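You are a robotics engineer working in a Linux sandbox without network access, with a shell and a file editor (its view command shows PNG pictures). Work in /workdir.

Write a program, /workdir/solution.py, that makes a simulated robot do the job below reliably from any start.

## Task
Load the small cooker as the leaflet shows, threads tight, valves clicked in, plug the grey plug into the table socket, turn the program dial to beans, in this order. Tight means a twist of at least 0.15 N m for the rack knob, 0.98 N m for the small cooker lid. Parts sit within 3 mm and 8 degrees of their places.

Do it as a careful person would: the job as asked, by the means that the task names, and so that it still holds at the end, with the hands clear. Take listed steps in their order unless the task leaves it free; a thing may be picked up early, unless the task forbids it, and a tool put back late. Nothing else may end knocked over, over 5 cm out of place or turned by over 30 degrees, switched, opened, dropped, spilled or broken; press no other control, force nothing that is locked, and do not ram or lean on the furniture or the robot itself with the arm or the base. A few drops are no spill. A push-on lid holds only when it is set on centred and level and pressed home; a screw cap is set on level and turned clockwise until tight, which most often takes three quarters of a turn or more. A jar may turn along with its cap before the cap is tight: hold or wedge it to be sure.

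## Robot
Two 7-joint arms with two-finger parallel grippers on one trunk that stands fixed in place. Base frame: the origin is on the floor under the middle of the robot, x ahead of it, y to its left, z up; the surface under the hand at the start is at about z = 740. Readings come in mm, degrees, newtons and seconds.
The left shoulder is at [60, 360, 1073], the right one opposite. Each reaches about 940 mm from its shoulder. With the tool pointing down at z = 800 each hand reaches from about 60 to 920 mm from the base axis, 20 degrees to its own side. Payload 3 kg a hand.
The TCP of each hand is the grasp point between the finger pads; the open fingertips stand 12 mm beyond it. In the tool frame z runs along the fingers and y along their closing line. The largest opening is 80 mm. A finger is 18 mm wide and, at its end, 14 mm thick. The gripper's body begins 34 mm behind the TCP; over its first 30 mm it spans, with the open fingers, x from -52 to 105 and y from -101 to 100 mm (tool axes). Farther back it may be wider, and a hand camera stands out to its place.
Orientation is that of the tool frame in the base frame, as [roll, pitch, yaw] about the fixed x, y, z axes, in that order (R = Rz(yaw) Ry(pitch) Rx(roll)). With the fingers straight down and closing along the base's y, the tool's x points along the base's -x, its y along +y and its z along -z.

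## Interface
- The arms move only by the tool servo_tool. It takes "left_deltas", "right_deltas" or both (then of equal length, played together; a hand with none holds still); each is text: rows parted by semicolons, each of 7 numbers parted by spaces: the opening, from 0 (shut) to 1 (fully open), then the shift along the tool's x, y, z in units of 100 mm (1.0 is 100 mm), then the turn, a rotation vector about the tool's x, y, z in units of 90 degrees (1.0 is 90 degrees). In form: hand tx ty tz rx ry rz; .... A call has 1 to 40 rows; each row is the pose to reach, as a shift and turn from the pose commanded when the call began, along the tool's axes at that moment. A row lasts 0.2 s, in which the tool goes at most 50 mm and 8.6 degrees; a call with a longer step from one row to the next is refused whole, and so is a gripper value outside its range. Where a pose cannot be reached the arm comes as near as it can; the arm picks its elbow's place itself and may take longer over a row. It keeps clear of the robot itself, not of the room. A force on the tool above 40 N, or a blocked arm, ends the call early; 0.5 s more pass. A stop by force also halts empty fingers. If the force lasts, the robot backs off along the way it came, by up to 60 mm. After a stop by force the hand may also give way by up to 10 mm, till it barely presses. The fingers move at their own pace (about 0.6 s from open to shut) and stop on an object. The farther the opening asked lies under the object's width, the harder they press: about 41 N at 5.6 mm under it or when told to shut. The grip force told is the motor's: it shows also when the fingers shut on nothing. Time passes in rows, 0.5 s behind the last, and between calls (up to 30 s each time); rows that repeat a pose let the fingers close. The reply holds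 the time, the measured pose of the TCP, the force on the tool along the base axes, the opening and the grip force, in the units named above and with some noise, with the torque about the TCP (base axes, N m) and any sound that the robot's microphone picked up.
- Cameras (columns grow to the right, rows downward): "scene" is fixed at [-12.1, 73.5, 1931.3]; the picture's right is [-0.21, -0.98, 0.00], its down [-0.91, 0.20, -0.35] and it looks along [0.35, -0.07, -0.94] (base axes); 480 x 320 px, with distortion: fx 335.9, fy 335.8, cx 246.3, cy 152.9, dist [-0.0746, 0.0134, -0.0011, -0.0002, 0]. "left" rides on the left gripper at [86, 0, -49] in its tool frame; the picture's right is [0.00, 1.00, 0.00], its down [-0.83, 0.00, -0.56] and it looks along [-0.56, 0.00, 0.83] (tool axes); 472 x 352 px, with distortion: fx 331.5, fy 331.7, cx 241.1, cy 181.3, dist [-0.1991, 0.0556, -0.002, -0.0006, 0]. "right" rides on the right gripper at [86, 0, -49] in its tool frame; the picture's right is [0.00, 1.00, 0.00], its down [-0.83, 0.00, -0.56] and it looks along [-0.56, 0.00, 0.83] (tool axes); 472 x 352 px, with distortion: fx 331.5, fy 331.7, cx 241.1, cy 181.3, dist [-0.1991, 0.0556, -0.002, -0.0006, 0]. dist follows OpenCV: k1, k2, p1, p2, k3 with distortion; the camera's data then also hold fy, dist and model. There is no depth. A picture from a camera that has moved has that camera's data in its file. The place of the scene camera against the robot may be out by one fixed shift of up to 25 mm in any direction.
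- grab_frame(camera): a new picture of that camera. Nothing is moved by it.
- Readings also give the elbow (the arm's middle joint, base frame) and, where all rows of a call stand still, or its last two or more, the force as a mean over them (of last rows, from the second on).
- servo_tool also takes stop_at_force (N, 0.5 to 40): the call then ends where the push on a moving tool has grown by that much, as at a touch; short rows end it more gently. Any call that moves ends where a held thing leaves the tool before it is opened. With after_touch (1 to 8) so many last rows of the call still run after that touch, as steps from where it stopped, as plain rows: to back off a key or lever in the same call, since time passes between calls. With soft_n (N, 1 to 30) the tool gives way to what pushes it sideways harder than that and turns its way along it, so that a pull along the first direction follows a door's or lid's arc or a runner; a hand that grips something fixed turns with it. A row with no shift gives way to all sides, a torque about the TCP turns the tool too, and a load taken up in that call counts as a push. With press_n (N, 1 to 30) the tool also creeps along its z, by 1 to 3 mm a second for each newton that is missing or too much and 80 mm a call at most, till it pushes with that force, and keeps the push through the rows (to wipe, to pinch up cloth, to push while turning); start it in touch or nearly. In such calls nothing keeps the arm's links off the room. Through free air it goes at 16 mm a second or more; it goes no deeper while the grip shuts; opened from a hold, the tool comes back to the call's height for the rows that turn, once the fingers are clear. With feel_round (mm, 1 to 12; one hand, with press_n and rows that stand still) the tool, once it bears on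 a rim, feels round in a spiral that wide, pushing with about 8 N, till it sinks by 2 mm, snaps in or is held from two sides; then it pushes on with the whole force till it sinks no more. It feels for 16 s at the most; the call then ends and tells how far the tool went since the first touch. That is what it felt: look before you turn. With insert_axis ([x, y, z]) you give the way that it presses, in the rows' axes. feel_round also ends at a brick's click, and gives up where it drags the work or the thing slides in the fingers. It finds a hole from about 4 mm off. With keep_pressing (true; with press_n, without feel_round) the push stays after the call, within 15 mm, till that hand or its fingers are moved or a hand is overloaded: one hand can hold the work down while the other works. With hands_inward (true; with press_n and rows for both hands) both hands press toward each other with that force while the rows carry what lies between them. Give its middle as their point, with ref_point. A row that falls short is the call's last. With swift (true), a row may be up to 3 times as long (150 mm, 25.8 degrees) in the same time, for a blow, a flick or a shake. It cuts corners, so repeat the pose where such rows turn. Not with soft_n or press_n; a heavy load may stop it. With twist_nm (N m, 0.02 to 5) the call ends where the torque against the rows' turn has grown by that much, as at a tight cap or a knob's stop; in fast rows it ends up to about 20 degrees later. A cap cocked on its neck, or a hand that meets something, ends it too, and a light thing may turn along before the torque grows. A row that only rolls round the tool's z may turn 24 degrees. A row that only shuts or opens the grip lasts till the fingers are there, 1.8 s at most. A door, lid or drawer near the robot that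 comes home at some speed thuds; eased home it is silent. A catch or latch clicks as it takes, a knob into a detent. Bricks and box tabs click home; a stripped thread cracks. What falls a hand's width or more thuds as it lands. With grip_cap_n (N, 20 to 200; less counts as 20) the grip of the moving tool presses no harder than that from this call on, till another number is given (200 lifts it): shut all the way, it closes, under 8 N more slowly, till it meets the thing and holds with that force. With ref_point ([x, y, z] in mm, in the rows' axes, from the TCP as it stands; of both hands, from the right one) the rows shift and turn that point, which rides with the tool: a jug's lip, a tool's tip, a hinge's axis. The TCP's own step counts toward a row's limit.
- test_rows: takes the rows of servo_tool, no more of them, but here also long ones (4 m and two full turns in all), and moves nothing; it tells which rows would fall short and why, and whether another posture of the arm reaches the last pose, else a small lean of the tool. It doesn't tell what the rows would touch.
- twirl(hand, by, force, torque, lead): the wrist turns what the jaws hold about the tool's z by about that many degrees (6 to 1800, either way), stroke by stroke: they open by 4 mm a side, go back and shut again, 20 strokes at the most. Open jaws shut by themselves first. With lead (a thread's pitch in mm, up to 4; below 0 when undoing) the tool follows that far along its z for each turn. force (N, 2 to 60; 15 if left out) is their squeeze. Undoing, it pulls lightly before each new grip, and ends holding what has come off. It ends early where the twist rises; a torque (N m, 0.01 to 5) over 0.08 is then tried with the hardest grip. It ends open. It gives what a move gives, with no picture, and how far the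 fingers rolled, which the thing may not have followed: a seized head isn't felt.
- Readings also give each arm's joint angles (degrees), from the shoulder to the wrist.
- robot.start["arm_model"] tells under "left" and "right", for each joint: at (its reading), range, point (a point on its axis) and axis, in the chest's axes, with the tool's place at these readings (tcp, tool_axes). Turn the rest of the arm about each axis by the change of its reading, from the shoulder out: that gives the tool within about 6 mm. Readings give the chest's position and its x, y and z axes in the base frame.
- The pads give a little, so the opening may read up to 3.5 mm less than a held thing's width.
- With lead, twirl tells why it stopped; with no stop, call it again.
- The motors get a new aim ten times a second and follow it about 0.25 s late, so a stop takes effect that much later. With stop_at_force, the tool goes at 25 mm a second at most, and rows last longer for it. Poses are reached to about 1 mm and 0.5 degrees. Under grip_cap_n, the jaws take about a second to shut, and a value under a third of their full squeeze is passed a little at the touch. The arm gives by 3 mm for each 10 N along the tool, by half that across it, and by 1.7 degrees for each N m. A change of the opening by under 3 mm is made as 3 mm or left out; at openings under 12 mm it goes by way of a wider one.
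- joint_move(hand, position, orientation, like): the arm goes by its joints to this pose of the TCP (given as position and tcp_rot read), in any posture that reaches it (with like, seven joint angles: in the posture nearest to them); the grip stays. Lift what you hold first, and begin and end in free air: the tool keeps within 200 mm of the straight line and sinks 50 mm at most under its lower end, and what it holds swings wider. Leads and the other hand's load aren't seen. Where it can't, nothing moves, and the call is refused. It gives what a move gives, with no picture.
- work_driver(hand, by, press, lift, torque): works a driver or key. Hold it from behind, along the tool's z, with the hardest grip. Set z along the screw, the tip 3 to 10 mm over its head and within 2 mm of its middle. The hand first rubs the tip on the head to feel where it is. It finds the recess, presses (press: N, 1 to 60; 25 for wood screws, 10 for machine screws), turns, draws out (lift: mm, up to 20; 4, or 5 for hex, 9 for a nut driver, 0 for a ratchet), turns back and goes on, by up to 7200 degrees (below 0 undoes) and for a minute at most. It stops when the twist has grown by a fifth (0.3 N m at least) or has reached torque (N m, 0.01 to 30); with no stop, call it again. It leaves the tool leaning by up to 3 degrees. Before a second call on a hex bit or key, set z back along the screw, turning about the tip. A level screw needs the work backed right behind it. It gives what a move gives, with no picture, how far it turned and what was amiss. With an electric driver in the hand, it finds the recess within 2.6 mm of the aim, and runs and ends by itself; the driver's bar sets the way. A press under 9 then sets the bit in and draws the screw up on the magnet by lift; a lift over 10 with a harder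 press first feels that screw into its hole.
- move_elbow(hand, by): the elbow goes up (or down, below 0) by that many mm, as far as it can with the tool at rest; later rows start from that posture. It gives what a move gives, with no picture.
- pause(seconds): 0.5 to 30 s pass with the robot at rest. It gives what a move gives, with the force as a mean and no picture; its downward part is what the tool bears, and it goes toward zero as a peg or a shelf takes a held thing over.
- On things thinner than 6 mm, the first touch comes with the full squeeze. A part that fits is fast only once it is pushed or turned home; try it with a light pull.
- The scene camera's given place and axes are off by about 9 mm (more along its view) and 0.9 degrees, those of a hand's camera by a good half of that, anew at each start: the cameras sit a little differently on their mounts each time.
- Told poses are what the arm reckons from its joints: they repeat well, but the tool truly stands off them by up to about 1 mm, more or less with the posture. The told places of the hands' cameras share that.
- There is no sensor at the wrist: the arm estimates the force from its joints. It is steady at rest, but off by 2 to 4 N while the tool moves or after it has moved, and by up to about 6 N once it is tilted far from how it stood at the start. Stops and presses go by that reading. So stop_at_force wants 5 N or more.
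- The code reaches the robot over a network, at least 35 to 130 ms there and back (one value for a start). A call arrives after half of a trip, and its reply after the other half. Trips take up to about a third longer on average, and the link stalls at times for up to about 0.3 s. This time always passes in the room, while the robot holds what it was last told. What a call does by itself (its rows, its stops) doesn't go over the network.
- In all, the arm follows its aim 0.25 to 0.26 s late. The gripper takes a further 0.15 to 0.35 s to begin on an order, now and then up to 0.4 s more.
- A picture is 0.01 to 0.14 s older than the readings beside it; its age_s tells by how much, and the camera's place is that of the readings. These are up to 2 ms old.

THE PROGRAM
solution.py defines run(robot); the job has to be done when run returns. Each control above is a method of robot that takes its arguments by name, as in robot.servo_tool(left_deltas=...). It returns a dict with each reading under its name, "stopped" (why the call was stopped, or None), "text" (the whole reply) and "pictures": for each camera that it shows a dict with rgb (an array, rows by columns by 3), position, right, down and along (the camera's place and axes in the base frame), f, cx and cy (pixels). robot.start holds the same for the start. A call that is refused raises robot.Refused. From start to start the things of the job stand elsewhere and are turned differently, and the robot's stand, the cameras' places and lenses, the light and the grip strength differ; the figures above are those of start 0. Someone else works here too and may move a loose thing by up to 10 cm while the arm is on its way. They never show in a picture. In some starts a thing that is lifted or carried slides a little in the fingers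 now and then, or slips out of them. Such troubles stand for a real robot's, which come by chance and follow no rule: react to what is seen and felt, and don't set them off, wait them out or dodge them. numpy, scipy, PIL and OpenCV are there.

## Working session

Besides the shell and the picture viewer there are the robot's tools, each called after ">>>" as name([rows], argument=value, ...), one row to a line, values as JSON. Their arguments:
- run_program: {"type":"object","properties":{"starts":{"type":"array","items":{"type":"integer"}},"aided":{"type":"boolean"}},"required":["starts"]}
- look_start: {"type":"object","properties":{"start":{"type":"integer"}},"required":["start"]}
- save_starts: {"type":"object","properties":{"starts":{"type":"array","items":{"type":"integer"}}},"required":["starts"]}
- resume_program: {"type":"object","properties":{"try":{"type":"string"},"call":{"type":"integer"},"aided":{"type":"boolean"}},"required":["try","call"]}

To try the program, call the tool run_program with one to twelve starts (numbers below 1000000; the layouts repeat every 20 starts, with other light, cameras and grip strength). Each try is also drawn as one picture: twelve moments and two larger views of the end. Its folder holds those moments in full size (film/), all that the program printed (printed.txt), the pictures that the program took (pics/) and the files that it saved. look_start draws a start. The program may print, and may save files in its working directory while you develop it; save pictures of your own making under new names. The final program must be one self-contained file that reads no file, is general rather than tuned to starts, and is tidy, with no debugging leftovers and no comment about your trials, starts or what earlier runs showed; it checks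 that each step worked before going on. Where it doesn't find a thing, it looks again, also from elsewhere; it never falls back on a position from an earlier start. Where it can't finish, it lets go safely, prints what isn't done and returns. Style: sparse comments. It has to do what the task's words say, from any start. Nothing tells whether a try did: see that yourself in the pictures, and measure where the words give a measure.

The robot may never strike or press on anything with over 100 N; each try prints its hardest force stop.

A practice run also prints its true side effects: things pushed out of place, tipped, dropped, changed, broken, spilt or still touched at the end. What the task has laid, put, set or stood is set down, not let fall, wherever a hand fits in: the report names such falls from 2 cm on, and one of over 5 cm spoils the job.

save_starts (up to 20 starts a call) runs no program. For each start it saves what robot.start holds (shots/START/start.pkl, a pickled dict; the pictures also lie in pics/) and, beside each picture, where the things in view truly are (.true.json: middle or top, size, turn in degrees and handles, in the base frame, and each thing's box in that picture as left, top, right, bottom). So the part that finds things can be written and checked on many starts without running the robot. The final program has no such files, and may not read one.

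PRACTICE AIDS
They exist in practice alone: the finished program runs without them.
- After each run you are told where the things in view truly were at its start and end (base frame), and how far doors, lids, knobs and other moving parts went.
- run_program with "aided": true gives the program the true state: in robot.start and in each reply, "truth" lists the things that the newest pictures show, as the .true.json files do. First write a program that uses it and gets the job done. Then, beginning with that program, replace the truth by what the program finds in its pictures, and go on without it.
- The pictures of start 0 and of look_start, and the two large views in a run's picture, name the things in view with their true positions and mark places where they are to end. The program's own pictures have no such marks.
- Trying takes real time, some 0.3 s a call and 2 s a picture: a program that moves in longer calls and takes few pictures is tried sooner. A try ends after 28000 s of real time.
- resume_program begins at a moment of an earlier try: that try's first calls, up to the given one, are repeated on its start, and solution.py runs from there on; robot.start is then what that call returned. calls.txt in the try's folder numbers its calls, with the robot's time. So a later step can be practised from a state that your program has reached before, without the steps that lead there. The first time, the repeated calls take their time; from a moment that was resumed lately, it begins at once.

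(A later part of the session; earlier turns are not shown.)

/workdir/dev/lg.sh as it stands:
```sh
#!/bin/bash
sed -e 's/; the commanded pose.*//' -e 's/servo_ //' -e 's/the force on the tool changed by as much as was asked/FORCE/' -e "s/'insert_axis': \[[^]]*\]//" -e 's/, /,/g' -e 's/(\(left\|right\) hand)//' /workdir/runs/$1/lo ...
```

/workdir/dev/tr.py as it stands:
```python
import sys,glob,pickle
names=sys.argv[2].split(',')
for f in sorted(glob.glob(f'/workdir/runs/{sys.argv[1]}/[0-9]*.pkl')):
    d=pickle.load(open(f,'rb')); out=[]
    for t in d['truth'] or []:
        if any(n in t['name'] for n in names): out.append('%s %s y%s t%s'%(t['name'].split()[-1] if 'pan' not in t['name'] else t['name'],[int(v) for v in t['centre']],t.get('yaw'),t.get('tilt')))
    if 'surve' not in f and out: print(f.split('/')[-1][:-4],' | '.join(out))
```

>>> run_program(starts=[46,47,52,53,54,55,56,57,58,59], aided=true)

```text
start 46: the program ran to its end; ended at 822 s after 403 calls; force stops 0; side effects: none; picture: runs/016_start46/film.png
truly, at the start (base frame, mm): small inner pot middle [603.0, 246.0, 810.0], turned -90.0 degrees; pan rack middle [377.0, 213.0, 796.0], turned -4.0 degrees; bean pan middle [582.0, 457.0, 761.0], turned 175.0 degrees; rice pan middle [372.0, 460.0, 761.0], turned -108.0 degrees; drip cup middle [379.0, -167.0, 761.0], turned 123.0 degrees; rice spoon middle [476.0, -558.0, 747.0], turned -103.0 degrees; rack knob middle [360.0, 23.0, 751.0], turned 33.0 degrees; small cooker lid middle [391.0, -345.0, 786.0], turned 91.0 degrees; steam valve middle [299.0, 101.0, 752.0], turned 109.0 degrees; grey plug middle [635.0, -444.0, 752.0], turned -90.0 degrees; table socket middle [742.0, -444.0, 787.0], turned -90.0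 degrees; program dial middle [413.0, -24.0, 827.0], turned to 0.0 degrees (shut 0.0, open 210.0); small cooker middle [538.0, -26.0, 832.0], turned -90.0 degrees; leaflet middle [828.0, -24.0, 1033.0], turned -90.0 degrees; small cooker cord middle [627.0, -274.0, 748.0]
truly, at the end (base frame, mm): rice spoon middle [477.0, 92.0, 910.0], turned 28.0 degrees; small cooker lid middle [540.0, -24.0, 972.0], turned -90.0 degrees; steam valve middle [596.0, -60.0, 986.0], turned 115.0 degrees; grey plug middle [720.0, -444.0, 787.0], turned -90.0 degrees; table socket middle [742.0, -444.0, 787.0], turned -90.0 degrees; program dial middle [413.0, -24.0, 827.0], turned to 210.0 degrees (shut 0.0, open 210.0); small cooker middle [538.0, -26.0, 832.0], turned -90.0 degrees; pin block middle [320.0, -59.0, 748.0], turned -90.0 degrees
truly, parts that move: program dial turns from 0 (shut) to 210 (open) degrees: 0 at the start, 0 to 210 on the way, 210 at the end

start 47: the program ran to its end; ended at 950 s after 495 calls; force stops 0; side effects: none; picture: runs/016_start47/film.png
truly, at the start (base frame, mm): small inner pot middle [698.0, 251.0, 810.0], turned -94.0 degrees; pan rack middle [493.0, 270.0, 796.0], turned -81.0 degrees; bean pan middle [625.0, 499.0, 761.0], turned -16.0 degrees; rice pan middle [427.0, 470.0, 761.0], turned -90.0 degrees; drip cup middle [428.0, -15.0, 761.0], turned 1.0 degrees; rice spoon middle [448.0, -548.0, 747.0], turned -79.0 degrees; rack knob middle [363.0, 114.0, 751.0], turned -123.0 degrees; small cooker lid middle [445.0, -339.0, 786.0], turned -54.0 degrees; steam valve middle [317.0, 35.0, 752.0], turned 22.0 degrees; grey plug middle [685.0, -444.0, 752.0], turned -90.0 degrees; table socket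 middle [792.0, -444.0, 787.0], turned -90.0 degrees; program dial middle [463.0, -24.0, 827.0], turned to 0.0 degrees (shut 0.0, open 210.0); small cooker cord middle [676.0, -274.0, 748.0]; leaflet middle [878.0, -24.0, 1033.0], turned -90.0 degrees; small cooker middle [588.0, -26.0, 832.0], turned -90.0 degrees
truly, at the end (base frame, mm): rice spoon middle [530.0, 94.0, 910.0], turned 28.0 degrees; small cooker lid middle [590.0, -24.0, 972.0], turned -90.0 degrees; steam valve middle [646.0, -60.0, 986.0], turned 23.0 degrees; grey plug middle [770.0, -444.0, 787.0], turned -90.0 degrees; table socket middle [792.0, -444.0, 787.0], turned -90.0 degrees; program dial middle [463.0, -23.0, 827.0], turned to 210.0 degrees (shut 0.0, open 210.0); small cooker middle [588.0, -26.0, 832.0], turned -90.0 degrees; pin block middle [370.0, -59.0, 748.0], turned -90.0 degrees
truly, parts that move: program dial turns from 0 (shut) to 210 (open) degrees: 0 at the start, 0 to 210 on the way, 210 at the end
retry drip cup the drip cup could not be picked up
retry drip cup joint_move was refused: it found no way there; nothing moved

start 52: the program ran to its end; ended at 1053 s after 540 calls; force stops 1, the hardest at 40 N; side effects: none; picture: runs/016_start52/film.png
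truly, at the start (base frame, mm): small inner pot middle [740.0, 294.0, 810.0], turned -96.0 degrees; pan rack middle [458.0, 289.0, 796.0], turned -76.0 degrees; bean pan middle [657.0, 516.0, 761.0], turned -94.0 degrees; rice pan middle [445.0, 510.0, 761.0], turned -85.0 degrees; drip cup middle [473.0, -62.0, 761.0], turned -105.0 degrees; rice spoon middle [479.0, -483.0, 747.0], turned -96.0 degrees; rack knob middle [444.0, 45.0, 751.0], turned 20.0 degrees; small cooker lid middle [495.0, -289.0, 786.0], turned -54.0 degrees; steam valve middle [576.0, 249.0, 752.0], turned -168.0 degrees; grey plug middle [735.0, -394.0, 752.0], turned -90.0 degrees; table socket middle [842.0, -394.0, 787.0], turned -90.0 degrees; program dial middle [513.0, 26.0, 827.0], turned to 0.0 degrees (shut 0.0, open 210.0); small cooker cord middle [727.0, -224.0, 748.0]; small cooker middle [638.0, 24.0, 832.0], turned -90.0 degrees; leaflet middle [928.0, 27.0, 1033.0], turned -91.0 degrees; pin block middle [420.0, -9.0, 748.0], turned -90.0 degrees
truly, at the end (base frame, mm): drip cup middle [703.0, -90.0, 876.0], turned 28.0 degrees; rice spoon middle [577.0, 143.0, 910.0], turned 29.0 degrees; small cooker lid middle [640.0, 26.0, 972.0], turned -90.0 degrees; steam valve middle [696.0, -9.0, 986.0], turned -161.0 degrees; float valve middle [696.0, 67.0, 984.0], turned 57.0 degrees; grey plug middle [820.0, -394.0, 787.0], turned -90.0 degrees; table socket middle [842.0, -394.0, 787.0], turned -90.0 degrees; program dial middle [513.0, 26.0, 827.0], turned to 210.0 degrees (shut 0.0, open 210.0); small cooker middle [638.0, 24.0, 832.0], turned -90.0 degrees
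truly, parts that move: program dial turns from 0 (shut) to 210 (open) degrees: 0 at the start, 0 to 210 on the way, 210 at the end
retry spoon there is no way to carry the spoon
retry spoon the spoon slipped in the hand

start 53: the program ran to its end; ended at 884 s after 430 calls; force stops 0; side effects: none; picture: runs/016_start53/film.png
truly, at the start (base frame, mm): small inner pot middle [629.0, 237.0, 810.0], turned -90.0 degrees; pan rack middle [380.0, 224.0, 796.0], turned 102.0 degrees; bean pan middle [601.0, 454.0, 761.0], turned -91.0 degrees; rice pan middle [387.0, 428.0, 761.0], turned -106.0 degrees; drip cup middle [322.0, -120.0, 761.0], turned 10.0 degrees; rice spoon middle [473.0, -540.0, 747.0], turned -84.0 degrees; rack knob middle [370.0, 92.0, 751.0], turned 94.0 degrees; small cooker lid middle [395.0, -339.0, 786.0], turned -54.0 degrees; steam valve middle [383.0, -31.0, 752.0], turned 176.0 degrees; grey plug middle [635.0, -444.0, 752.0], turned -90.0 degrees; table socket middle [742.0, -444.0, 787.0], turned -90.0 degrees; program dial middle [413.0, -24.0, 827.0], turned to 0.0 degrees (shut 0.0, open 210.0); small cooker cord middle [626.0, -274.0, 748.0]; leaflet middle [828.0, -24.0, 1033.0], turned -90.0 degrees; small cooker middle [538.0, -26.0, 832.0], turned -90.0 degrees
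truly, at the end (base frame, mm): drip cup middle [603.0, -142.0, 876.0], turned 29.0 degrees; rice spoon middle [477.0, 94.0, 910.0], turned 28.0 degrees; small cooker lid middle [540.0, -24.0, 972.0], turned -90.0 degrees; steam valve middle [596.0, -60.0, 986.0], turned -28.0 degrees; grey plug middle [720.0, -444.0, 787.0], turned -90.0 degrees; table socket middle [742.0, -444.0, 787.0], turned -90.0 degrees; program dial middle [413.0, -24.0, 827.0], turned to 210.0 degrees (shut 0.0, open 210.0); small cooker middle [538.0, -26.0, 832.0], turned -90.0 degrees; pin block middle [320.0, -59.0, 748.0], turned -90.0 degrees
truly, parts that move: program dial turns from 0 (shut) to 210 (open) degrees: 0 at the start, 0 to 210 on the way, 210 at the end

start 54: the program ran to its end; ended at 687 s after 253 calls; force stops 6, the hardest at 52 N; side effects: none; picture: runs/016_start54/film.png
truly, at the start (base frame, mm): small inner pot middle [572.0, 186.0, 810.0], turned -93.0 degrees; pan rack middle [278.0, 114.0, 796.0], turned 87.0 degrees; bean pan middle [488.0, 425.0, 761.0], turned 101.0 degrees; rice pan middle [280.0, 431.0, 761.0], turned -170.0 degrees; drip cup middle [371.0, -254.0, 761.0], turned 0.0 degrees; rice spoon middle [397.0, -581.0, 747.0], turned -87.0 degrees; rack knob middle [317.0, -18.0, 751.0], turned 146.0 degrees; small cooker lid middle [365.0, -410.0, 786.0], turned -90.0 degrees; steam valve middle [252.0, 225.0, 752.0], turned 68.0 degrees; grey plug middle [585.0, -494.0, 752.0], turned -90.0 degrees; table socket middle [691.0, -494.0, 787.0], turned -90.0 degrees; program dial middle [363.0, -74.0, 827.0], turned to 0.0 degrees (shut 0.0, open 210.0); leaflet middle [778.0, -74.0, 1033.0], turned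 -90.0 degrees; small cooker cord middle [576.0, -324.0, 748.0]; small cooker middle [488.0, -76.0, 832.0], turned -90.0 degrees
truly, at the end (base frame, mm): small inner pot middle [500.0, 170.0, 870.0], turned -121.0 degrees; rice pan middle [501.0, 171.0, 882.0], turned 165.0 degrees; drip cup middle [371.0, -254.0, 761.0], turned 0.0 degrees; rice spoon middle [397.0, -581.0, 747.0], turned -87.0 degrees; rack knob middle [502.0, 172.0, 916.0], turned -175.0 degrees; small cooker lid middle [365.0, -410.0, 786.0], turned -90.0 degrees; steam valve middle [252.0, 225.0, 752.0], turned 68.0 degrees; grey plug middle [613.0, -316.0, 752.0], turned -70.0 degrees; table socket middle [691.0, -494.0, 787.0], turned -90.0 degrees; small cooker middle [495.0, 167.0, 832.0], turned -121.0 degrees; leaflet middle [778.0, -74.0, 1033.0], turned -90.0 degrees
truly, parts that move: program dial turns from 0 (shut) to 210 (open) degrees: 0 at the start, 0 to 0 on the way, 0 at the end
retry rack the rack slipped in the hand
retry rice pan the rice pan slipped in the hand
retry knob the knob does not screw down
retry knob the left hand was stopped on its way (stopped in row 24 (left hand): the force on the tool passed its limit at 40 N (the readings are from after the stop); the commanded pose is now the measured one)
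retry knob the left hand was stopped on its way (stopped in row 3 (left hand): the force on the tool passed its limit at 40 N (the readings are from after the stop); the commanded pose is now the measured one)
retry knob the left hand was stopped on its way (stopped in row 3 (left hand): the force on the tool passed its limit at 40 N (the readings are from after the stop); the commanded pose is now the measured one)
retry knob the left hand was stopped on its way (stopped in row 3 (left hand): the force on the tool passed its limit at 52 N (the readings are from after the stop); the commanded pose is now the measured one)
Stopped, as the left hand was stopped on its way (stopped in row 3 (left hand): the force on the tool passed its limit at 52 N (the readings are from after the stop); the commanded pose is now the measured one). Not done: knob, lid, steam valve, float valve, drip cup, spoon, plug, dial.
retry knob the left hand was stopped on its way (stopped in row 3 (left hand): the force on the tool passed its limit at 46 N (the readings are from after the stop); the commanded pose is now the measured one)
While clearing the hands: the left hand was stopped on its way (stopped in row 3 (left hand): the force on the tool passed its limit at 46 N (the readings are from after the stop); the commanded pose is now the measured one)

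start 55: the program ran to its end; ended at 917 s after 442 calls; force stops 0; side effects: none; picture: runs/016_start55/film.png
truly, at the start (base frame, mm): small inner pot middle [636.0, 247.0, 810.0], turned -93.0 degrees; pan rack middle [385.0, 225.0, 796.0], turned -88.0 degrees; bean pan middle [615.0, 493.0, 761.0], turned -50.0 degrees; rice pan middle [377.0, 423.0, 761.0], turned -87.0 degrees; drip cup middle [306.0, 43.0, 761.0], turned -170.0 degrees; rice spoon middle [340.0, -536.0, 747.0], turned -87.0 degrees; rack knob middle [259.0, 376.0, 751.0], turned -5.0 degrees; small cooker lid middle [395.0, -339.0, 786.0], turned -54.0 degrees; steam valve middle [263.0, 265.0, 752.0], turned 87.0 degrees; float valve middle [314.0, -130.0, 747.0], turned -133.0 degrees; grey plug middle [635.0, -444.0, 752.0], turned -90.0 degrees; table socket middle [742.0, -444.0, 787.0], turned -90.0 degrees; program dial middle [413.0, -24.0, 827.0], turned to 0.0 degrees (shut 0.0, open 210.0); small cooker middle [538.0, -26.0, 832.0], turned -90.0 degrees; leaflet middle [828.0, -24.0, 1033.0], turned -90.0 degrees; small cooker cord middle [626.0, -274.0, 748.0]
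truly, at the end (base frame, mm): drip cup middle [603.0, -140.0, 876.0], turned 28.0 degrees; rice spoon middle [476.0, 94.0, 910.0], turned 28.0 degrees; small cooker lid middle [540.0, -24.0, 972.0], turned -90.0 degrees; steam valve middle [596.0, -60.0, 986.0], turned 91.0 degrees; grey plug middle [720.0, -444.0, 787.0], turned -90.0 degrees; table socket middle [742.0, -444.0, 787.0], turned -90.0 degrees; program dial middle [413.0, -24.0, 827.0], turned to 210.0 degrees (shut 0.0, open 210.0); small cooker middle [538.0, -26.0, 832.0], turned -90.0 degrees
truly, parts that move: program dial turns from 0 (shut) to 210 (open) degrees: 0 at the start, 0 to 210 on the way, 210 at the end

start 56: the program ran to its end; ended at 772 s after 359 calls; force stops 0; side effects: none; picture: runs/016_start56/film.png
truly, at the start (base frame, mm): small inner pot middle [685.0, 215.0, 810.0], turned -95.0 degrees; pan rack middle [371.0, 28.0, 796.0], turned 9.0 degrees; bean pan middle [702.0, 454.0, 761.0], turned 95.0 degrees; rice pan middle [422.0, 369.0, 761.0], turned 11.0 degrees; drip cup middle [333.0, -240.0, 761.0], turned 108.0 degrees; rice spoon middle [482.0, -657.0, 747.0], turned -87.0 degrees; rack knob middle [427.0, 201.0, 751.0], turned -38.0 degrees; small cooker lid middle [437.0, -426.0, 786.0], turned -13.0 degrees; steam valve middle [433.0, 144.0, 752.0], turned 80.0 degrees; grey plug middle [685.0, -544.0, 752.0], turned -90.0 degrees; table socket middle [792.0, -544.0, 787.0], turned -90.0 degrees; program dial middle [463.0, -124.0, 827.0], turned to 0.0 degrees (shut 0.0, open 210.0); small cooker middle [588.0, -126.0, 832.0], turned -90.0 degrees; leaflet middle [878.0, -124.0, 1033.0], turned -90.0 degrees; small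 cooker cord middle [677.0, -374.0, 748.0]
truly, at the end (base frame, mm): drip cup middle [653.0, -241.0, 876.0], turned 29.0 degrees; rice spoon middle [528.0, -6.0, 910.0], turned 28.0 degrees; small cooker lid middle [590.0, -124.0, 972.0], turned -90.0 degrees; steam valve middle [646.0, -159.0, 986.0], turned 78.0 degrees; grey plug middle [770.0, -544.0, 787.0], turned -90.0 degrees; table socket middle [792.0, -544.0, 787.0], turned -90.0 degrees; program dial middle [463.0, -124.0, 827.0], turned to 210.0 degrees (shut 0.0, open 210.0); small cooker middle [588.0, -126.0, 832.0], turned -90.0 degrees
truly, parts that move: program dial turns from 0 (shut) to 210 (open) degrees: 0 at the start, 0 to 210 on the way, 210 at the end

start 57: the program ran to its end; ended at 1050 s after 552 calls; force stops 1, the hardest at 40 N; side effects: none; picture: runs/016_start57/film.png
truly, at the start (base frame, mm): small inner pot middle [625.0, 302.0, 810.0], turned -102.0 degrees; pan rack middle [334.0, 276.0, 796.0], turned -86.0 degrees; bean pan middle [581.0, 541.0, 761.0], turned 165.0 degrees; rice pan middle [339.0, 500.0, 761.0], turned 116.0 degrees; drip cup middle [302.0, -82.0, 761.0], turned 30.0 degrees; rice spoon middle [438.0, -494.0, 747.0], turned -77.0 degrees; rack knob middle [259.0, 123.0, 751.0], turned 149.0 degrees; small cooker lid middle [395.0, -289.0, 786.0], turned -54.0 degrees; steam valve middle [345.0, 107.0, 752.0], turned -54.0 degrees; grey plug middle [635.0, -394.0, 752.0], turned -90.0 degrees; table socket middle [742.0, -394.0, 787.0], turned -90.0 degrees; program dial middle [413.0, 26.0, 827.0], turned to 0.0 degrees (shut 0.0, open 210.0); small cooker cord middle [626.0, -224.0, 748.0]; small cooker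 middle [538.0, 24.0, 832.0], turned -90.0 degrees; leaflet middle [828.0, 26.0, 1033.0], turned -90.0 degrees
truly, at the end (base frame, mm): drip cup middle [603.0, -92.0, 876.0], turned 28.0 degrees; rice spoon middle [481.0, 141.0, 910.0], turned 28.0 degrees; small cooker lid middle [540.0, 26.0, 972.0], turned -90.0 degrees; steam valve middle [596.0, -10.0, 986.0], turned -62.0 degrees; grey plug middle [720.0, -394.0, 787.0], turned -90.0 degrees; table socket middle [742.0, -394.0, 787.0], turned -90.0 degrees; program dial middle [413.0, 26.0, 827.0], turned to 188.5 degrees (shut 0.0, open 210.0); small cooker middle [538.0, 24.0, 832.0], turned -90.0 degrees
truly, parts that move: program dial turns from 0 (shut) to 210 (open) degrees: 0 at the start, 0 to 188.5 on the way, 188.5 at the end
retry rack the rack slipped in the hand
retry bean pan the bean pan slipped in the hand
retry spoon the spoon does not go in

start 58: the program ran to its end; ended at 881 s after 437 calls; force stops 0; side effects: none; picture: runs/016_start58/film.png
truly, at the start (base frame, mm): small inner pot middle [646.0, 239.0, 810.0], turned -85.0 degrees; pan rack middle [398.0, 301.0, 796.0], turned 103.0 degrees; bean pan middle [650.0, 476.0, 761.0], turned -21.0 degrees; rice pan middle [419.0, 503.0, 761.0], turned -168.0 degrees; drip cup middle [430.0, 170.0, 761.0], turned 113.0 degrees; rice spoon middle [515.0, -553.0, 747.0], turned -108.0 degrees; rack knob middle [337.0, -133.0, 751.0], turned 153.0 degrees; small cooker lid middle [395.0, -339.0, 786.0], turned -54.0 degrees; steam valve middle [263.0, 170.0, 752.0], turned 176.0 degrees; grey plug middle [635.0, -444.0, 752.0], turned -90.0 degrees; table socket middle [742.0, -444.0, 787.0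], turned -90.0 degrees; program dial middle [413.0, -24.0, 827.0], turned to 0.0 degrees (shut 0.0, open 210.0); small cooker middle [538.0, -26.0, 832.0], turned -90.0 degrees; leaflet middle [828.0, -24.0, 1033.0], turned -90.0 degrees; small cooker cord middle [626.0, -274.0, 748.0]; pin block middle [320.0, -59.0, 748.0], turned -90.0 degrees
truly, at the end (base frame, mm): drip cup middle [603.0, -141.0, 876.0], turned -152.0 degrees; rice spoon middle [477.0, 93.0, 910.0], turned 28.0 degrees; small cooker lid middle [540.0, -24.0, 972.0], turned -89.0 degrees; steam valve middle [596.0, -59.0, 986.0], turned -178.0 degrees; grey plug middle [720.0, -444.0, 787.0], turned -90.0 degrees; table socket middle [742.0, -444.0, 787.0], turned -90.0 degrees; program dial middle [413.0, -24.0, 827.0], turned to 210.0 degrees (shut 0.0, open 210.0); small cooker middle [538.0, -26.0, 832.0], turned -90.0 degrees
truly, parts that move: program dial turns from 0 (shut) to 210 (open) degrees: 0 at the start, 0 to 210 on the way, 210 at the end
retry pot the pot does not go in

start 59: the program ran to its end; ended at 707 s after 429 calls; force stops 0; side effects: none; picture: runs/016_start59/film.png
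truly, at the start (base frame, mm): small inner pot middle [632.0, 288.0, 810.0], turned -93.0 degrees; pan rack middle [407.0, 287.0, 796.0], turned -153.0 degrees; bean pan middle [698.0, 571.0, 761.0], turned 35.0 degrees; rice pan middle [397.0, 501.0, 761.0], turned -93.0 degrees; drip cup middle [322.0, 79.0, 761.0], turned -177.0 degrees; rice spoon middle [515.0, -484.0, 747.0], turned -91.0 degrees; rack knob middle [314.0, -53.0, 751.0], turned 157.0 degrees; small cooker lid middle [445.0, -289.0, 786.0], turned -54.0 degrees; steam valve middle [404.0, 64.0, 752.0], turned 169.0 degrees; grey plug middle [685.0, -394.0, 752.0], turned -90.0 degrees; table socket middle [792.0, -394.0, 787.0], turned -90.0 degrees; program dial middle [463.0, 26.0, 827.0], turned to 0.0 degrees (shut 0.0, open 210.0); leaflet middle [878.0, 26.0, 1033.0], turned -90.0 degrees; small cooker middle [588.0, 24.0, 832.0], turned -90.0 degrees; small cooker cord middle [677.0, -224.0, 748.0]
truly, at the end (base frame, mm): rice spoon middle [527.0, 143.0, 910.0], turned 29.0 degrees; small cooker lid middle [590.0, 26.0, 972.0], turned -90.0 degrees; steam valve middle [646.0, -10.0, 986.0], turned 169.0 degrees; grey plug middle [685.0, -394.0, 752.0], turned -90.0 degrees; table socket middle [792.0, -394.0, 787.0], turned -90.0 degrees; program dial middle [463.0, 27.0, 827.0], turned to 0.0 degrees (shut 0.0, open 210.0); small cooker middle [588.0, 24.0, 832.0], turned -90.0 degrees; pin block middle [370.0, -9.0, 748.0], turned -90.0 degrees; leaflet middle [878.0, 26.0, 1033.0], turned -90.0 degrees
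truly, parts that move: program dial turns from 0 (shut) to 210 (open) degrees: 0 at the start, 0 to 0 on the way, 0 at the end
retry plug the socket was not found
retry plug the right hand found no way there
retry plug the right hand found no way there
retry plug the right hand found no way there
retry plug the right hand found no way there
Stopped, as the right hand found no way there. Not done: plug, dial.
```

```bash
cd /workdir && python dev/tr.py 016_start54 "inner pot,rack,bean pan,rice pan" | awk 'NR<=30' | cut -c1-220; dev/lg.sh 016_start54 260 | awk '/STEP rack/,/END/' | grep -E "twirl|feel|stop_at|GAUGE|FAIL|STEP|PLAN" | sed -e 's/ q\[.*\] / /' | head -42 | cut -c1-240
```

```text
048_pot pot [572, 186, 810] y-93.0 t0 | pan rack [278, 114, 796] y87.0 t0 | bean pan [488, 425, 761] y101.0 t0 | rice pan [280, 431, 761] y-170.0 t0 | knob [317, -18, 751] y146.0 t0
062_pot pot [488, -77, 870] y-92.0 t0 | pan rack [278, 114, 796] y87.0 t0 | bean pan [488, 425, 761] y101.0 t0 | rice pan [280, 431, 761] y-170.0 t0 | knob [317, -18, 751] y146.0 t0
070_pot pot [490, -75, 870] y-92.0 t0 | pan rack [278, 114, 796] y87.0 t0 | bean pan [488, 425, 761] y101.0 t0 | rice pan [280, 431, 761] y-170.0 t0 | knob [317, -18, 751] y146.0 t0
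076_rack pot [490, -75, 870] y-92.0 t0 | pan rack [278, 114, 796] y87.0 t0 | bean pan [488, 425, 761] y101.0 t0 | rice pan [280, 431, 761] y-170.0 t0 | knob [317, -18, 751] y146.0 t0
086_rack pot [490, -75, 870] y-92.0 t0 | pan rack [278, 114, 796] y90.0 t0 | bean pan [488, 425, 761] y101.0 t0 | rice pan [280, 431, 761] y-170.0 t0 | knob [317, -18, 751] y146.0 t0
089_rack pot [490, -75, 870] y-92.0 t0 | pan rack [278, 114, 796] y90.0 t0 | bean pan [488, 425, 761] y101.0 t0 | rice pan [280, 431, 761] y-170.0 t0 | knob [317, -18, 751] y146.0 t0
094_rack pot [490, -75, 870] y-92.0 t0 | pan rack [278, 114, 796] y90.0 t0 | bean pan [488, 425, 761] y101.0 t0 | rice pan [280, 431, 761] y-170.0 t0 | knob [317, -18, 751] y146.0 t0
097_rack pot [490, -75, 870] y-92.0 t0 | pan rack [278, 114, 796] y90.0 t0 | bean pan [488, 425, 761] y101.0 t0 | rice pan [280, 431, 761] y-170.0 t0 | knob [317, -18, 751] y146.0 t0
103_rack pot [490, -75, 870] y-92.0 t0 | pan rack [278, 114, 796] y90.0 t0 | bean pan [488, 425, 761] y101.0 t0 | rice pan [280, 431, 761] y-170.0 t0 | knob [317, -18, 751] y146.0 t0
116_rack pot [490, -75, 870] y-92.0 t0 | pan rack [492, -74, 859] y37.0 t0 | bean pan [488, 425, 761] y101.0 t0 | rice pan [280, 431, 761] y-170.0 t0 | knob [317, -18, 751] y146.0 t0
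122_bean pot [490, -75, 870] y-92.0 t0 | pan rack [492, -74, 859] y37.0 t0 | bean pan [488, 425, 761] y101.0 t0 | rice pan [280, 431, 761] y-170.0 t0 | knob [317, -18, 751] y146.0 t0
135_bean pot [490, -75, 870] y-92.0 t0 | pan rack [493, -74, 859] y37.0 t0 | bean pan [493, -74, 840] y97.0 t0 | rice pan [280, 431, 761] y-170.0 t0 | knob [317, -18, 751] y146.0 t0
139_rice pot [490, -75, 870] y-92.0 t0 | pan rack [493, -74, 859] y37.0 t0 | bean pan [493, -74, 840] y97.0 t0 | rice pan [280, 431, 761] y-170.0 t0 | knob [317, -18, 751] y146.0 t0
150_rice pot [490, -75, 870] y-92.0 t0 | pan rack [493, -74, 859] y37.0 t0 | bean pan [493, -74, 840] y97.0 t0 | rice pan [519, 390, 761] y-165.0 t0 | knob [317, -18, 751] y146.0 t0
153_rice pot [490, -75, 870] y-92.0 t0 | pan rack [493, -74, 859] y37.0 t0 | bean pan [493, -74, 840] y97.0 t0 | rice pan [519, 390, 761] y-165.0 t0 | knob [317, -18, 751] y146.0 t0
167_rice pot [490, -75, 870] y-92.0 t0 | pan rack [493, -74, 859] y37.0 t0 | bean pan [493, -74, 840] y97.0 t0 | rice pan [518, 389, 761] y-165.0 t0 | knob [317, -18, 751] y146.0 t0
170_rice pot [490, -75, 870] y-92.0 t0 | pan rack [493, -74, 859] y37.0 t0 | bean pan [493, -74, 840] y97.0 t0 | rice pan [518, 389, 761] y-165.0 t0 | knob [317, -18, 751] y146.0 t0
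175_rice pot [490, -75, 870] y-92.0 t0 | pan rack [493, -74, 859] y37.0 t0 | bean pan [493, -74, 840] y97.0 t0 | rice pan [518, 389, 761] y-165.0 t0 | knob [317, -18, 751] y146.0 t0
178_rice pot [490, -75, 870] y-92.0 t0 | pan rack [493, -74, 859] y37.0 t0 | bean pan [493, -74, 840] y97.0 t0 | rice pan [518, 389, 761] y-165.0 t0 | knob [317, -18, 751] y146.0 t0
181_rice pot [490, -75, 870] y-92.0 t0 | pan rack [493, -74, 859] y37.0 t0 | bean pan [493, -74, 840] y97.0 t0 | rice pan [518, 389, 761] y-165.0 t0 | knob [317, -18, 751] y146.0 t0
195_rice pot [490, -75, 870] y-92.0 t0 | pan rack [493, -74, 859] y37.0 t0 | bean pan [493, -74, 840] y97.0 t0 | rice pan [493, -73, 882] y-168.0 t0 | knob [317, -18, 751] y146.0 t0
205_knob pot [490, -75, 870] y-92.0 t0 | pan rack [493, -74, 859] y37.0 t0 | bean pan [493, -74, 840] y97.0 t0 | rice pan [493, -73, 882] y-168.0 t0 | knob [317, -18, 751] y146.0 t0
215_knob pot [490, -75, 870] y-92.0 t0 | pan rack [493, -74, 859] y37.0 t0 | bean pan [493, -74, 840] y97.0 t0 | rice pan [493, -73, 882] y-168.0 t0 | knob [520, 211, 751] y141.0 t0
218_knob pot [490, -75, 870] y-92.0 t0 | pan rack [493, -74, 859] y37.0 t0 | bean pan [493, -74, 840] y97.0 t0 | rice pan [493, -73, 882] y-168.0 t0 | knob [520, 211, 751] y141.0 t0
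STEP rack real 344 cpu 51
PLAN rack right 12.2 [278.5 112.6 845. ] [490.7 -75.7 908. ] 0
#78 t145 r {'stop_at_force': 9} p[279.2,113.0,845.2] r[179.9,0.0,-53.2] F[1.1,-0.2,0.6] M[-0.11,-0.03,-0.05] gap 49.9 stops so far: 1,the hardest at 40 N
FAILURE the rack slipped in the hand
PLAN rack right 12.2 [279.  112.1 845. ] [491.4 -75.5 908. ] 0
#105 t193 r {'stop_at_force': 9} p[279.7,113.2,845.5] r[180.0,0.1,-49.7] F[1.2,-0.1,-0.2] M[0.01,0.09,-0.23] gap 49.9 stops so far: 1,the hardest at 40 N
#111 t210 r {'stop_at_force': 8} p[491.3,-74.8,908.5] r[-179.7,-0.2,-106.1] F[-0.3,-0.1,1.6] M[0.21,-0.06,-0.03] gap 10.9 stops so far: 1,the hardest at 40 N | stopped in row 36 : FORCE
   GAUGE True pot [-0.1 -0.6] true [ 0. -1.] rack [ 1.5 -0.2] true [2. 0.]
STEP bean pan real 460 cpu 55
PLAN bean pan left 11.0 [488.4 424.2 785.5] [492.9 -75.4 908.5] 0
#124 t231 l {'stop_at_force': 9} p[489.2,424.6,785.7] r[-179.8,0.0,108.7] F[-2.3,-1.3,2.3] M[0.17,-0.23,0.08] gap 54.6 stops so far: 1,the hardest at 40 N
#130 t246 l {'stop_at_force': 8} p[493.4,-74.7,905.5] r[179.9,0.0,104.8] F[-2.4,2.0,3.1] M[-0.09,0.46,-0.17] gap 25.2 stops so far: 1,the hardest at 40 N | stopped in row 24 : FORCE
   GAUGE True bean pan [2.8 0. ] true [3. 0.] pot [-0.3 -0.8] true [ 0. -1.]
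STEP rice pan real 520 cpu 57
PLAN rice pan left 13.3 [280.8 429.8 785.5] [520.  390.  785.5] 28
#141 t264 l {'stop_at_force': 9} p[281.5,429.1,785.3] r[-179.9,-27.9,-162.6] F[-0.9,1.2,1.4] M[0.12,-0.07,0.29] gap 55.1 stops so far: 1,the hardest at 40 N
#147 t276 l {'stop_at_force': 7} p[519.4,389.9,785.9] r[179.9,-28.1,-164.9] F[-4.7,1.0,-2.8] M[-0.03,-0.42,0.36] gap 24.7 stops so far: 1,the hardest at 40 N | stopped in row 11 : FORCE
PLAN rice pan left 10.5 [519.8 388.2 785.5] [494.3 -75.1 908.5] 0
#155 t288 l {'stop_at_force': 9} p[519.4,388.1,785.5] r[179.8,-0.1,105.0] F[-1.9,-1.2,3.2] M[0.17,-0.25,0.12] gap 54.6 stops so far: 1,the hardest at 40 N
FAILURE the rice pan slipped in the hand
PLAN rice pan left 10.5 [518.5 387.7 785.5] [493.6 -74.5 908.5] 0
#183 t331 l {'stop_at_force': 9} p[518.5,387.8,785.9] r[179.9,-0.4,108.1] F[-1.3,-0.3,1.7] M[0.12,-0.03,0.2] gap 55.1 stops so far: 1,the hardest at 40 N
#190 t347 l {'stop_at_force': 8} p[493.6,-74.5,907.1] r[-180.0,-0.2,105.4] F[0.3,1.6,1.0] M[-0.03,0.0,0.23] gap 25.7 stops so far: 1,the hardest at 40 N | stopped in row 23 : FORCE
   GAUGE True pot [-0.1 -1. ] true [ 0. -1.] rice pan [3.2 0.5] true [3. 1.]
STEP knob real 665 cpu 62
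PLAN knob left 6.7 [317.9 -19.3 757. ] [520. 210. 757.] 15
#207 t370 l {'stop_at_force': 9} p[317.9,-19.4,756.9] r[179.7,15.1,140.2] F[-2.1,-1.9,3.2] M[0.28,-0.14,0.19] gap 49.7 stops so far: 1,the hardest at 40 N
#212 t381 l {'stop_at_force': 7} p[520.6,209.6,756.8] r[-179.9,14.9,135.1] F[-3.5,-0.2,3.7] M[0.05,-0.24,0.32] gap 28.9 stops so far: 1,the hardest at 40 N | stopped in row 11 : FORCE
PLAN knob left 5.9 [519.9 209.6 757.2] [494.  -74.1 920. ] 0
#220 t391 l {'stop_at_force': 9} p[519.7,209.3,756.7] r[-179.8,-0.3,89.7] F[-1.1,-0.2,4.6] M[0.0,-0.19,0.19] gap 49.9 stops so far: 1,the hardest at 40 N
#226 t402 l {'stop_at_force': 6} p[493.5,-74.0,930.9] r[180.0,-0.2,90.2] F[-1.2,1.6,1.7] M[-0.26,-0.05,0.23] gap 29.1 stops so far: 1,the hardest at 40 N | stopped in row 4 : FORCE
#227 t419 l {'press_n': 10,'feel_round': 3} p[491.6,-75.7,925.5] r[-179.8,-0.6,90.9] F[-2.7,-0.4,9.0] M[0.11,-0.26,0.2] gap 29.1 | stops so far: 1,the hardest at 40 N
#228 t487 twirl l {'by': 1200,'force': 20,'torque': 0.25,'lead': 1} p[491.1,-74.3,924.1] r[179.5,0.6,-89.8] F[-0.4,1.4,0.1] M[-0.18,-0.1,0.08] gap 45.5 stops so far: 1,the hardest at 40 N | fingers rolled: 1080.0 | strokes: 7
#229 t551 twirl l {'by': 1200,'force': 20,'torque': 0.25,'lead': 1} p[490.4,-74.2,923.3] r[-179.6,0.8,-89.9] F[-0.7,0.5,2.0] M[-0.01,0.12,-0.02] gap 45.0 stops so far: 1,the hardest at 40 N | fingers rolled: 900.0 | strokes: 6
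#230 t586 twirl l {'by': 1200,'force': 20,'torque': 0.25,'lead': 1} p[490.0,-74.2,923.5] r[-179.4,-0.8,29.7] F[-1.3,0.3,2.0] M[0.02,-0.13,-0.18] gap 45.2 stops so far: 1,the hardest at 40 N | fingers rolled: 136.0 | strokes: 4 | stop
#231 t661 twirl l {'by': -1800,'force': 20,'lead': -1} p[490.5,-73.2,925.3] r[179.1,0.3,-129.5] F[0.1,-2.3,1.4] M[0.33,-0.1,0.06] gap 44.7 stops so far: 1,the hardest at 40 N | fingers rolled: -921.0 | strokes: 7
FAILURE the knob does not screw down
FAILURE the left hand was stopped on its way (stopped in row 24 : the force on the tool passed its limit at 40 N (the readings are from after the stop)
FAILURE the left hand was stopped on its way (stopped in row 3 : the force on the tool passed its limit at 40 N (the readings are from after the stop)
FAILURE the left hand was stopped on its way (stopped in row 3 : the force on the tool passed its limit at 40 N (the readings are from after the stop)
FAILURE the left hand was stopped on its way (stopped in row 3 : the force on the tool passed its limit at 52 N (the readings are from after the stop)
FAILURE the left hand was stopped on its way (stopped in row 3 : the force on the tool passed its limit at 46 N (the readings are from after the stop)
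```

```bash
cd /workdir && for s in 52 54 57; do echo == $s; dev/lg.sh 016_start$s 330 | grep -B4 -m1 "stops so far" | sed -e 's/ q\[.*\] / /'; done; for s in 46 47 52 53 54 55 56 57 58 59; do echo == $s $(dev/lg.sh 016_start$s 330 | grep -E "STEP (rack|knob|lid)|GAUGE" | sed -e 's/STEP \([a-z]*\).*/|\1|/' -e 's/GAUGE True//' -e 's/\(rack\|bean pan\|rice pan\) \[[^]]*\] true \[[^]]*\]//' -e 's/true/t/g' | tr -s ' ' | tr '\n' ';'); done
```

```text
== 52
FAILURE there is no way to carry the spoon
#374 t789 r  p[461.0,-479.6,1190.3] r[-179.8,28.0,173.9] F[-0.1,-1.3,0.8] M[-0.2,0.22,0.18] gap 17.4 
#376 t792 r  p[461.2,-477.8,815.3] r[-179.8,28.0,173.9] F[-1.5,-1.9,1.7] M[-0.01,0.13,0.38] gap 17.4 
#377 t797 r {'stop_at_force': 7} p[461.1,-478.2,755.8] r[-179.8,28.0,173.9] F[0.1,-1.4,2.7] M[-0.05,0.35,0.14] gap 17.4 
#378 t798 r  p[460.7,-478.1,754.7] r[-179.9,27.9,173.7] F[1.4,-2.0,0.1] M[0.05,0.45,0.16] gap 31.2 stops so far: 1,the hardest at 40 N | stopped in row 1 : the force on the tool passed its limit at 40 N (the readings are from after the stop)
== 54
#54 t99 l  p[538.4,5.0,1093.2] r[-179.5,-0.4,149.8] F[-1.4,-2.1,-3.3] M[0.6,-0.25,0.14] gap 2.9 
#55 t100 l  p[537.0,4.5,1090.6] r[180.0,-0.3,150.3] F[-1.2,-0.8,-2.6] M[0.57,-0.28,0.13] gap 2.9 
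#56 t101 l  p[537.2,4.4,1065.0] r[179.9,-0.1,149.9] F[-1.2,-1.3,-3.3] M[0.61,-0.15,0.09] gap 2.9 
#57 t108 l {'stop_at_force': 10} p[537.3,4.3,937.2] r[179.9,0.0,150.0] F[-0.5,-2.1,-2.1] M[0.54,-0.31,0.16] gap 2.9 stopped in row 32 : FORCE
#58 t110 l  p[536.6,3.3,938.1] r[179.4,0.1,150.1] F[-2.3,0.1,-0.2] M[0.04,-0.21,0.02] gap 29.4 stops so far: 1,the hardest at 40 N | stopped in row 1 : the force on the tool passed its limit at 40 N (the readings are from after the stop)
== 57
#52 t93 l  p[718.3,323.1,927.3] r[179.3,-0.1,104.2] F[-1.6,0.4,-5.2] M[0.13,-0.52,-0.35] gap 2.8 
#54 t96 l  p[631.1,49.0,1091.0] r[-179.7,0.1,104.9] F[-3.5,0.1,-6.5] M[0.18,-0.67,-0.14] gap 2.8 
#55 t97 l  p[630.7,48.4,1065.2] r[-180.0,-0.2,105.4] F[-3.8,-0.4,-5.5] M[0.28,-0.72,-0.2] gap 2.8 
#56 t104 l {'stop_at_force': 10} p[630.8,48.3,937.6] r[-179.9,-0.1,105.5] F[-4.2,-4.0,-4.7] M[0.52,-0.56,-0.16] gap 2.8 stopped in row 32 : FORCE
#57 t105 l  p[629.1,47.6,937.5] r[-179.9,-0.2,105.5] F[-2.9,-2.3,0.4] M[0.37,-0.27,-0.19] gap 21.8 stops so far: 1,the hardest at 40 N | stopped in row 1 : the force on the tool passed its limit at 40 N (the readings are from after the stop)
== 46 pot [0.8 1.4] t [1. 2.]; pot [-0.2 -0.2] t [0. 0.];|rack|; pot [-0.4 -0.1] t [0. 0.] ; pot [-0.2 -0.2] t [0. 0.]; pot [-0.2 -0.2] t [0. 0.] ;|knob|; knob [-3.9 -0.3] t [-4. 0.] pot [-1.1 -0.1] t [-1. 0.]; pot [-1.1 -0.2] t [-1. 0.]; knob [-0.5 0.7] t [-1. 1.] pot [-0.5 0.3] t [0. 0.];|lid|;
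== 47 pot [0.5 2. ] t [1. 2.]; pot [ 0.2 -0.3] t [0. 0.];|rack|; pot [ 0.3 -0.5] t [0. 0.] ; pot [ 0.8 -0.7] t [1. 0.]; pot [ 0.9 -0.7] t [1. 0.] ;|knob|; knob [-1.9 1.2] t [-2. 1.] pot [1.3 1.7] t [2. 2.]; pot [1.1 1.9] t [2. 2.]; pot [-0.5 -0.9] t [ 0. -1.]; knob [0.4 0.6] t [1. 1.] pot [-0.5 -1. ] t [ 0. -1.]; knob [-0.7 -1.6] t [-1. -2.] pot [-0.5 -1.1] t [ 0. -1.]; knob [-0.7 0.7] t [-1. 1.] pot [-0.5 -1. ] t [ 0. -1.];|lid|;
== 52 pot [0.8 1.8] t [0. 3.]; pot [0.1 1.2] t [0. 1.]; pot [-0.3 0.3] t [0. 1.];|rack|; pot [-0.3 0.4] t [0. 1.] ; pot [0.2 0.6] t [0. 1.]; pot [0.4 0.8] t [0. 1.] ;|knob|; knob [-4.1 2.4] t [-4. 2.] pot [-1.4 0.3] t [-2. 0.]; pot [-1.3 0.4] t [-2. 0.]; pot [0.7 0.3] t [0. 0.]; knob [-0.5 0.9] t [-1. 1.] pot [ 0.3 -0.3] t [0. 0.]; knob [ 1.1 -0.5] t [0. 0.] pot [ 0.6 -0.4] t [0. 0.];|lid|;
== 53 pot [ 1.6 -0. ] t [2. 0.]; pot [0.2 0.1] t [0. 0.];|rack|; pot [0.3 0.1] t [0. 0.] ; pot [ 0.6 -0. ] t [0. 0.]; pot [ 0.6 -0.1] t [0. 0.] ;|knob|; knob [-1.1 2. ] t [-1. 2.] pot [-2. -1.4] t [-2. -2.]; pot [-0.8 -1. ] t [-1. -1.]; pot [-0.6 -0.8] t [-1. -1.]; knob [-0.6 -2.2] t [-1. -2.] pot [-0. -0.7] t [ 0. -1.]; knob [ 1.2 -0.8] t [ 1. -1.] pot [ 0.5 -0.6] t [ 0. -1.];|lid|;
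== 54 pot [-1.6 -2.5] t [-2. -3.]; pot [-0.2 -0.6] t [ 0. -1.];|rack|; pot [-0.1 -0.6] t [ 0. -1.] ; pot [-0.3 -0.8] t [ 0. -1.]; pot [-0.1 -1. ] t [ 0. -1.] ;|knob|;
== 55 pot [2.7 1. ] t [3. 1.]; pot [1. 0.5] t [1. 1.]; pot [1. 0.3] t [1. 1.];|rack|; pot [1.1 0.2] t [1. 1.] ; pot [1.2 0.3] t [1. 0.]; pot [0.9 0.3] t [1. 0.] ;|knob|; knob [-4.2 -2.8] t [-5. -3.] pot [-1.4 -2.7] t [-2. -3.]; pot [-0.1 -0. ] t [0. 0.]; knob [-0.4 0.8] t [-1. 1.] pot [0. 0.3] t [0. 0.];|lid|;
== 56 pot [0.6 2. ] t [1. 3.]; pot [-0. 1.1] t [0. 1.];|rack|; pot [0.1 0.8] t [0. 1.] ; pot [0.5 0.8] t [0. 1.]; pot [0.5 0.7] t [0. 1.] ;|knob|; knob [-1. 0.8] t [-2. 1.] pot [0.2 1. ] t [0. 1.]; knob [ 0.1 -0.1] t [0. 0.] pot [0.3 1.1] t [0. 1.];|lid|;
== 57 pot [0.6 0.6] t [0. 1.];|rack|; pot [-0.2 1.3] t [0. 1.] ; pot [0.6 0.5] t [0. 1.]; pot [0.7 0.2] t [0. 2.] ;|knob|; knob [2.3 0.8] t [3. 1.] pot [0. 1.3] t [0. 2.]; pot [-0.1 1.3] t [0. 2.]; pot [ 0.2 -1.5] t [ 1. -1.]; pot [ 0.3 -1.4] t [ 1. -1.]; pot [ 0.3 -1.3] t [ 1. -1.]; knob [ 1.2 -0.8] t [2. 0.] pot [ 0.7 -0.3] t [1. 0.];|lid|;
== 58 pot [ 1.6 -0.6] t [2. 0.]; pot [ 0.8 -0.1] t [1. 0.];|rack|; pot [ 0.9 -0.2] t [1. 0.] ; pot [ 1.1 -0.3] t [1. 0.]; pot [ 1.2 -0.3] t [1. 0.] ;|knob|; knob [1.8 2.3] t [2. 3.] pot [ 1. -0.3] t [1. 0.]; knob [-0.1 -0.3] t [0. 0.] pot [ 1. -0.2] t [1. 0.];|lid|;
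== 59 pot [ 0.6 -0.3] t [1. 0.];|rack|; pot [ 1. -0.6] t [1. 0.] ; pot [ 1. -0.2] t [1. 0.]; pot [1.1 0.1] t [1. 0.] ;|knob|; knob [-1.8 -2. ] t [-2. -2.] pot [ 0.7 -0.1] t [1. 0.]; knob [-2.7 0.5] t [-2. 1.] pot [-0.5 0.2] t [0. 0.]; knob [-6.4 2.5] t [-6. 3.] pot [-0.6 0.3] t [0. 0.]; knob [ 6.8 -1. ] t [ 8. -1.] pot [ 1.6 -0.6] t [2. 0.];|lid|;
```

```bash
cd /workdir && dev/lg.sh 016_start59 260 | awk '/STEP knob/,/STEP lid/' | awk '/GAUGE/{f=1} f' | grep -v -E "look|REFIT|1126|112[0-9]\.[0-9]\]" | sed -e 's/ q\[.*\]//' | cut -c1-150;  python dev/tr.py 016_start59 "inner pot,rack,rice pan" | grep knob | grep -E "_knob|_lid" | cut -c1-220
```

```text
   GAUGE True knob [-1.8 -2. ] true [-2. -2.] pot [ 0.7 -0.1] true [1. 0.]
#134 t408 l  p[585.9,24.4,960.0] r[-179.8,-0.2,75.3] F[-0.8,-0.3,-0.2] M[0.0,0.01,-0.19] gap 44.9 
#135 t408 l  p[586.1,24.7,934.9] r[-179.8,0.2,74.9] F[-0.4,1.0,-0.4] M[-0.19,-0.18,0.01] gap 44.9 
#136 t410 l {'stop_at_force': 9} p[587.2,23.8,919.6] r[179.6,-0.1,74.9] F[0.1,0.0,1.3] M[-0.06,0.06,-0.15] gap 44.9 
#137 t412 l  p[587.4,24.0,919.7] r[179.7,0.0,74.9] F[2.5,-1.8,0.8] M[0.14,0.11,-0.2] gap 28.1 
#138 t415 l  p[587.7,26.3,920.1] r[-179.9,-0.1,74.9] F[-2.5,2.6,-0.3] M[-0.27,-0.1,-0.04] gap 28.1 
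#139 t416 l  p[587.7,26.4,920.0] r[-179.9,-0.1,74.9] F[0.2,0.3,0.3] M[-0.26,0.01,-0.15] gap 45.2 
#140 t418 l  p[588.3,25.2,969.6] r[-179.9,-0.1,74.9] F[0.3,0.9,0.0] M[-0.22,0.12,-0.26] gap 45.2 
   GAUGE True knob [-2.7  0.5] true [-2.  1.] pot [-0.5  0.2] true [0. 0.]
#145 t423 l  p[587.9,26.0,958.6] r[-179.8,0.2,75.1] F[-0.7,1.3,0.4] M[-0.3,-0.08,-0.03] gap 44.9 
#146 t424 l  p[588.7,26.2,960.9] r[179.8,-0.1,74.8] F[0.0,1.1,-1.3] M[-0.24,0.15,0.0] gap 44.9 
#147 t425 l  p[588.0,26.6,935.3] r[179.9,-0.1,74.8] F[-2.1,0.4,-1.5] M[-0.2,-0.18,0.0] gap 44.9 
#148 t427 l {'stop_at_force': 9} p[588.6,26.1,919.4] r[-179.8,-0.1,75.2] F[0.4,1.4,0.0] M[-0.3,0.11,0.05] gap 44.9 
#149 t428 l  p[588.4,25.7,919.6] r[-179.9,-0.2,75.2] F[-3.6,3.0,2.4] M[-0.34,-0.09,0.01] gap 28.4 
#150 t431 l  p[591.0,25.1,919.5] r[-179.9,0.0,75.3] F[-2.2,0.1,-3.0] M[-0.01,-0.23,-0.02] gap 28.1 
#151 t433 l  p[591.6,26.2,919.8] r[-179.8,0.5,75.2] F[-1.9,1.4,0.8] M[-0.23,0.08,-0.08] gap 45.2 
#152 t434 l  p[590.8,25.2,970.0] r[-180.0,0.0,74.7] F[-1.0,1.1,0.5] M[-0.24,-0.1,-0.07] gap 45.2 
   GAUGE True knob [-6.4  2.5] true [-6.  3.] pot [-0.6  0.3] true [0. 0.]
#157 t440 l  p[591.0,26.2,959.2] r[-180.0,0.0,74.7] F[-0.1,0.6,0.7] M[-0.09,-0.13,-0.11] gap 44.9 
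#158 t441 l  p[591.1,25.9,935.7] r[179.9,0.0,75.2] F[-1.9,1.0,-0.1] M[-0.26,-0.1,0.02] gap 44.9 
#159 t442 l {'stop_at_force': 9} p[591.1,25.5,919.8] r[179.9,0.0,75.2] F[-0.7,0.8,1.6] M[-0.14,0.02,0.16] gap 44.9 
#160 t444 l  p[589.9,25.1,920.3] r[-179.9,0.0,74.9] F[-5.7,2.0,3.4] M[-0.34,-0.01,-0.17] gap 28.7 
#161 t448 l  p[598.4,23.9,920.0] r[179.8,0.1,74.8] F[-0.8,1.6,-5.8] M[-0.4,-0.07,0.08] gap 28.4 
#162 t449 l  p[598.1,23.8,919.5] r[179.8,0.1,74.8] F[0.7,0.2,0.3] M[-0.05,-0.02,0.05] gap 45.5 
#163 t451 l  p[597.1,22.9,970.0] r[-179.9,-0.5,75.3] F[1.1,0.7,0.6] M[-0.12,0.19,0.11] gap 45.5 
   GAUGE True knob [ 6.8 -1. ] true [ 8. -1.] pot [ 1.6 -0.6] true [2. 0.]
STEP lid real 1043 cpu 57
115_knob pot [591, 26, 870] y-94.0 t0 | pan rack [590, 25, 859] y154.0 t0 | rice pan [589, 25, 882] y-88.0 t0 | knob [314, -53, 751] y157.0 t0
132_knob pot [591, 26, 870] y-94.0 t0 | pan rack [588, 24, 859] y153.0 t0 | rice pan [587, 24, 882] y-89.0 t0 | knob [588, 24, 914] y148.0 t0
143_knob pot [590, 26, 870] y-94.0 t0 | pan rack [588, 27, 859] y153.0 t0 | rice pan [587, 27, 882] y-89.0 t0 | knob [588, 27, 914] y148.0 t0
155_knob pot [590, 26, 870] y-94.0 t0 | pan rack [584, 29, 859] y153.0 t0 | rice pan [583, 29, 882] y-89.0 t0 | knob [584, 29, 914] y148.0 t0
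166_knob pot [592, 26, 870] y-94.0 t0 | pan rack [598, 25, 859] y153.0 t0 | rice pan [597, 25, 882] y-89.0 t0 | knob [598, 25, 914] y148.0 t0
171_lid pot [592, 26, 870] y-94.0 t0 | pan rack [598, 25, 859] y153.0 t0 | rice pan [597, 25, 882] y-89.0 t0 | knob [598, 25, 914] y148.0 t0
191_lid pot [592, 26, 870] y-94.0 t0 | pan rack [597, 25, 859] y153.0 t0 | rice pan [596, 25, 882] y-89.0 t0 | knob [597, 25, 914] y148.0 t0
194_lid pot [592, 26, 870] y-94.0 t0 | pan rack [597, 25, 859] y153.0 t0 | rice pan [596, 25, 882] y-89.0 t0 | knob [597, 25, 914] y148.0 t0
200_lid pot [592, 26, 870] y-94.0 t0 | pan rack [597, 25, 859] y153.0 t0 | rice pan [596, 25, 882] y-89.0 t0 | knob [597, 25, 914] y148.0 t0
```

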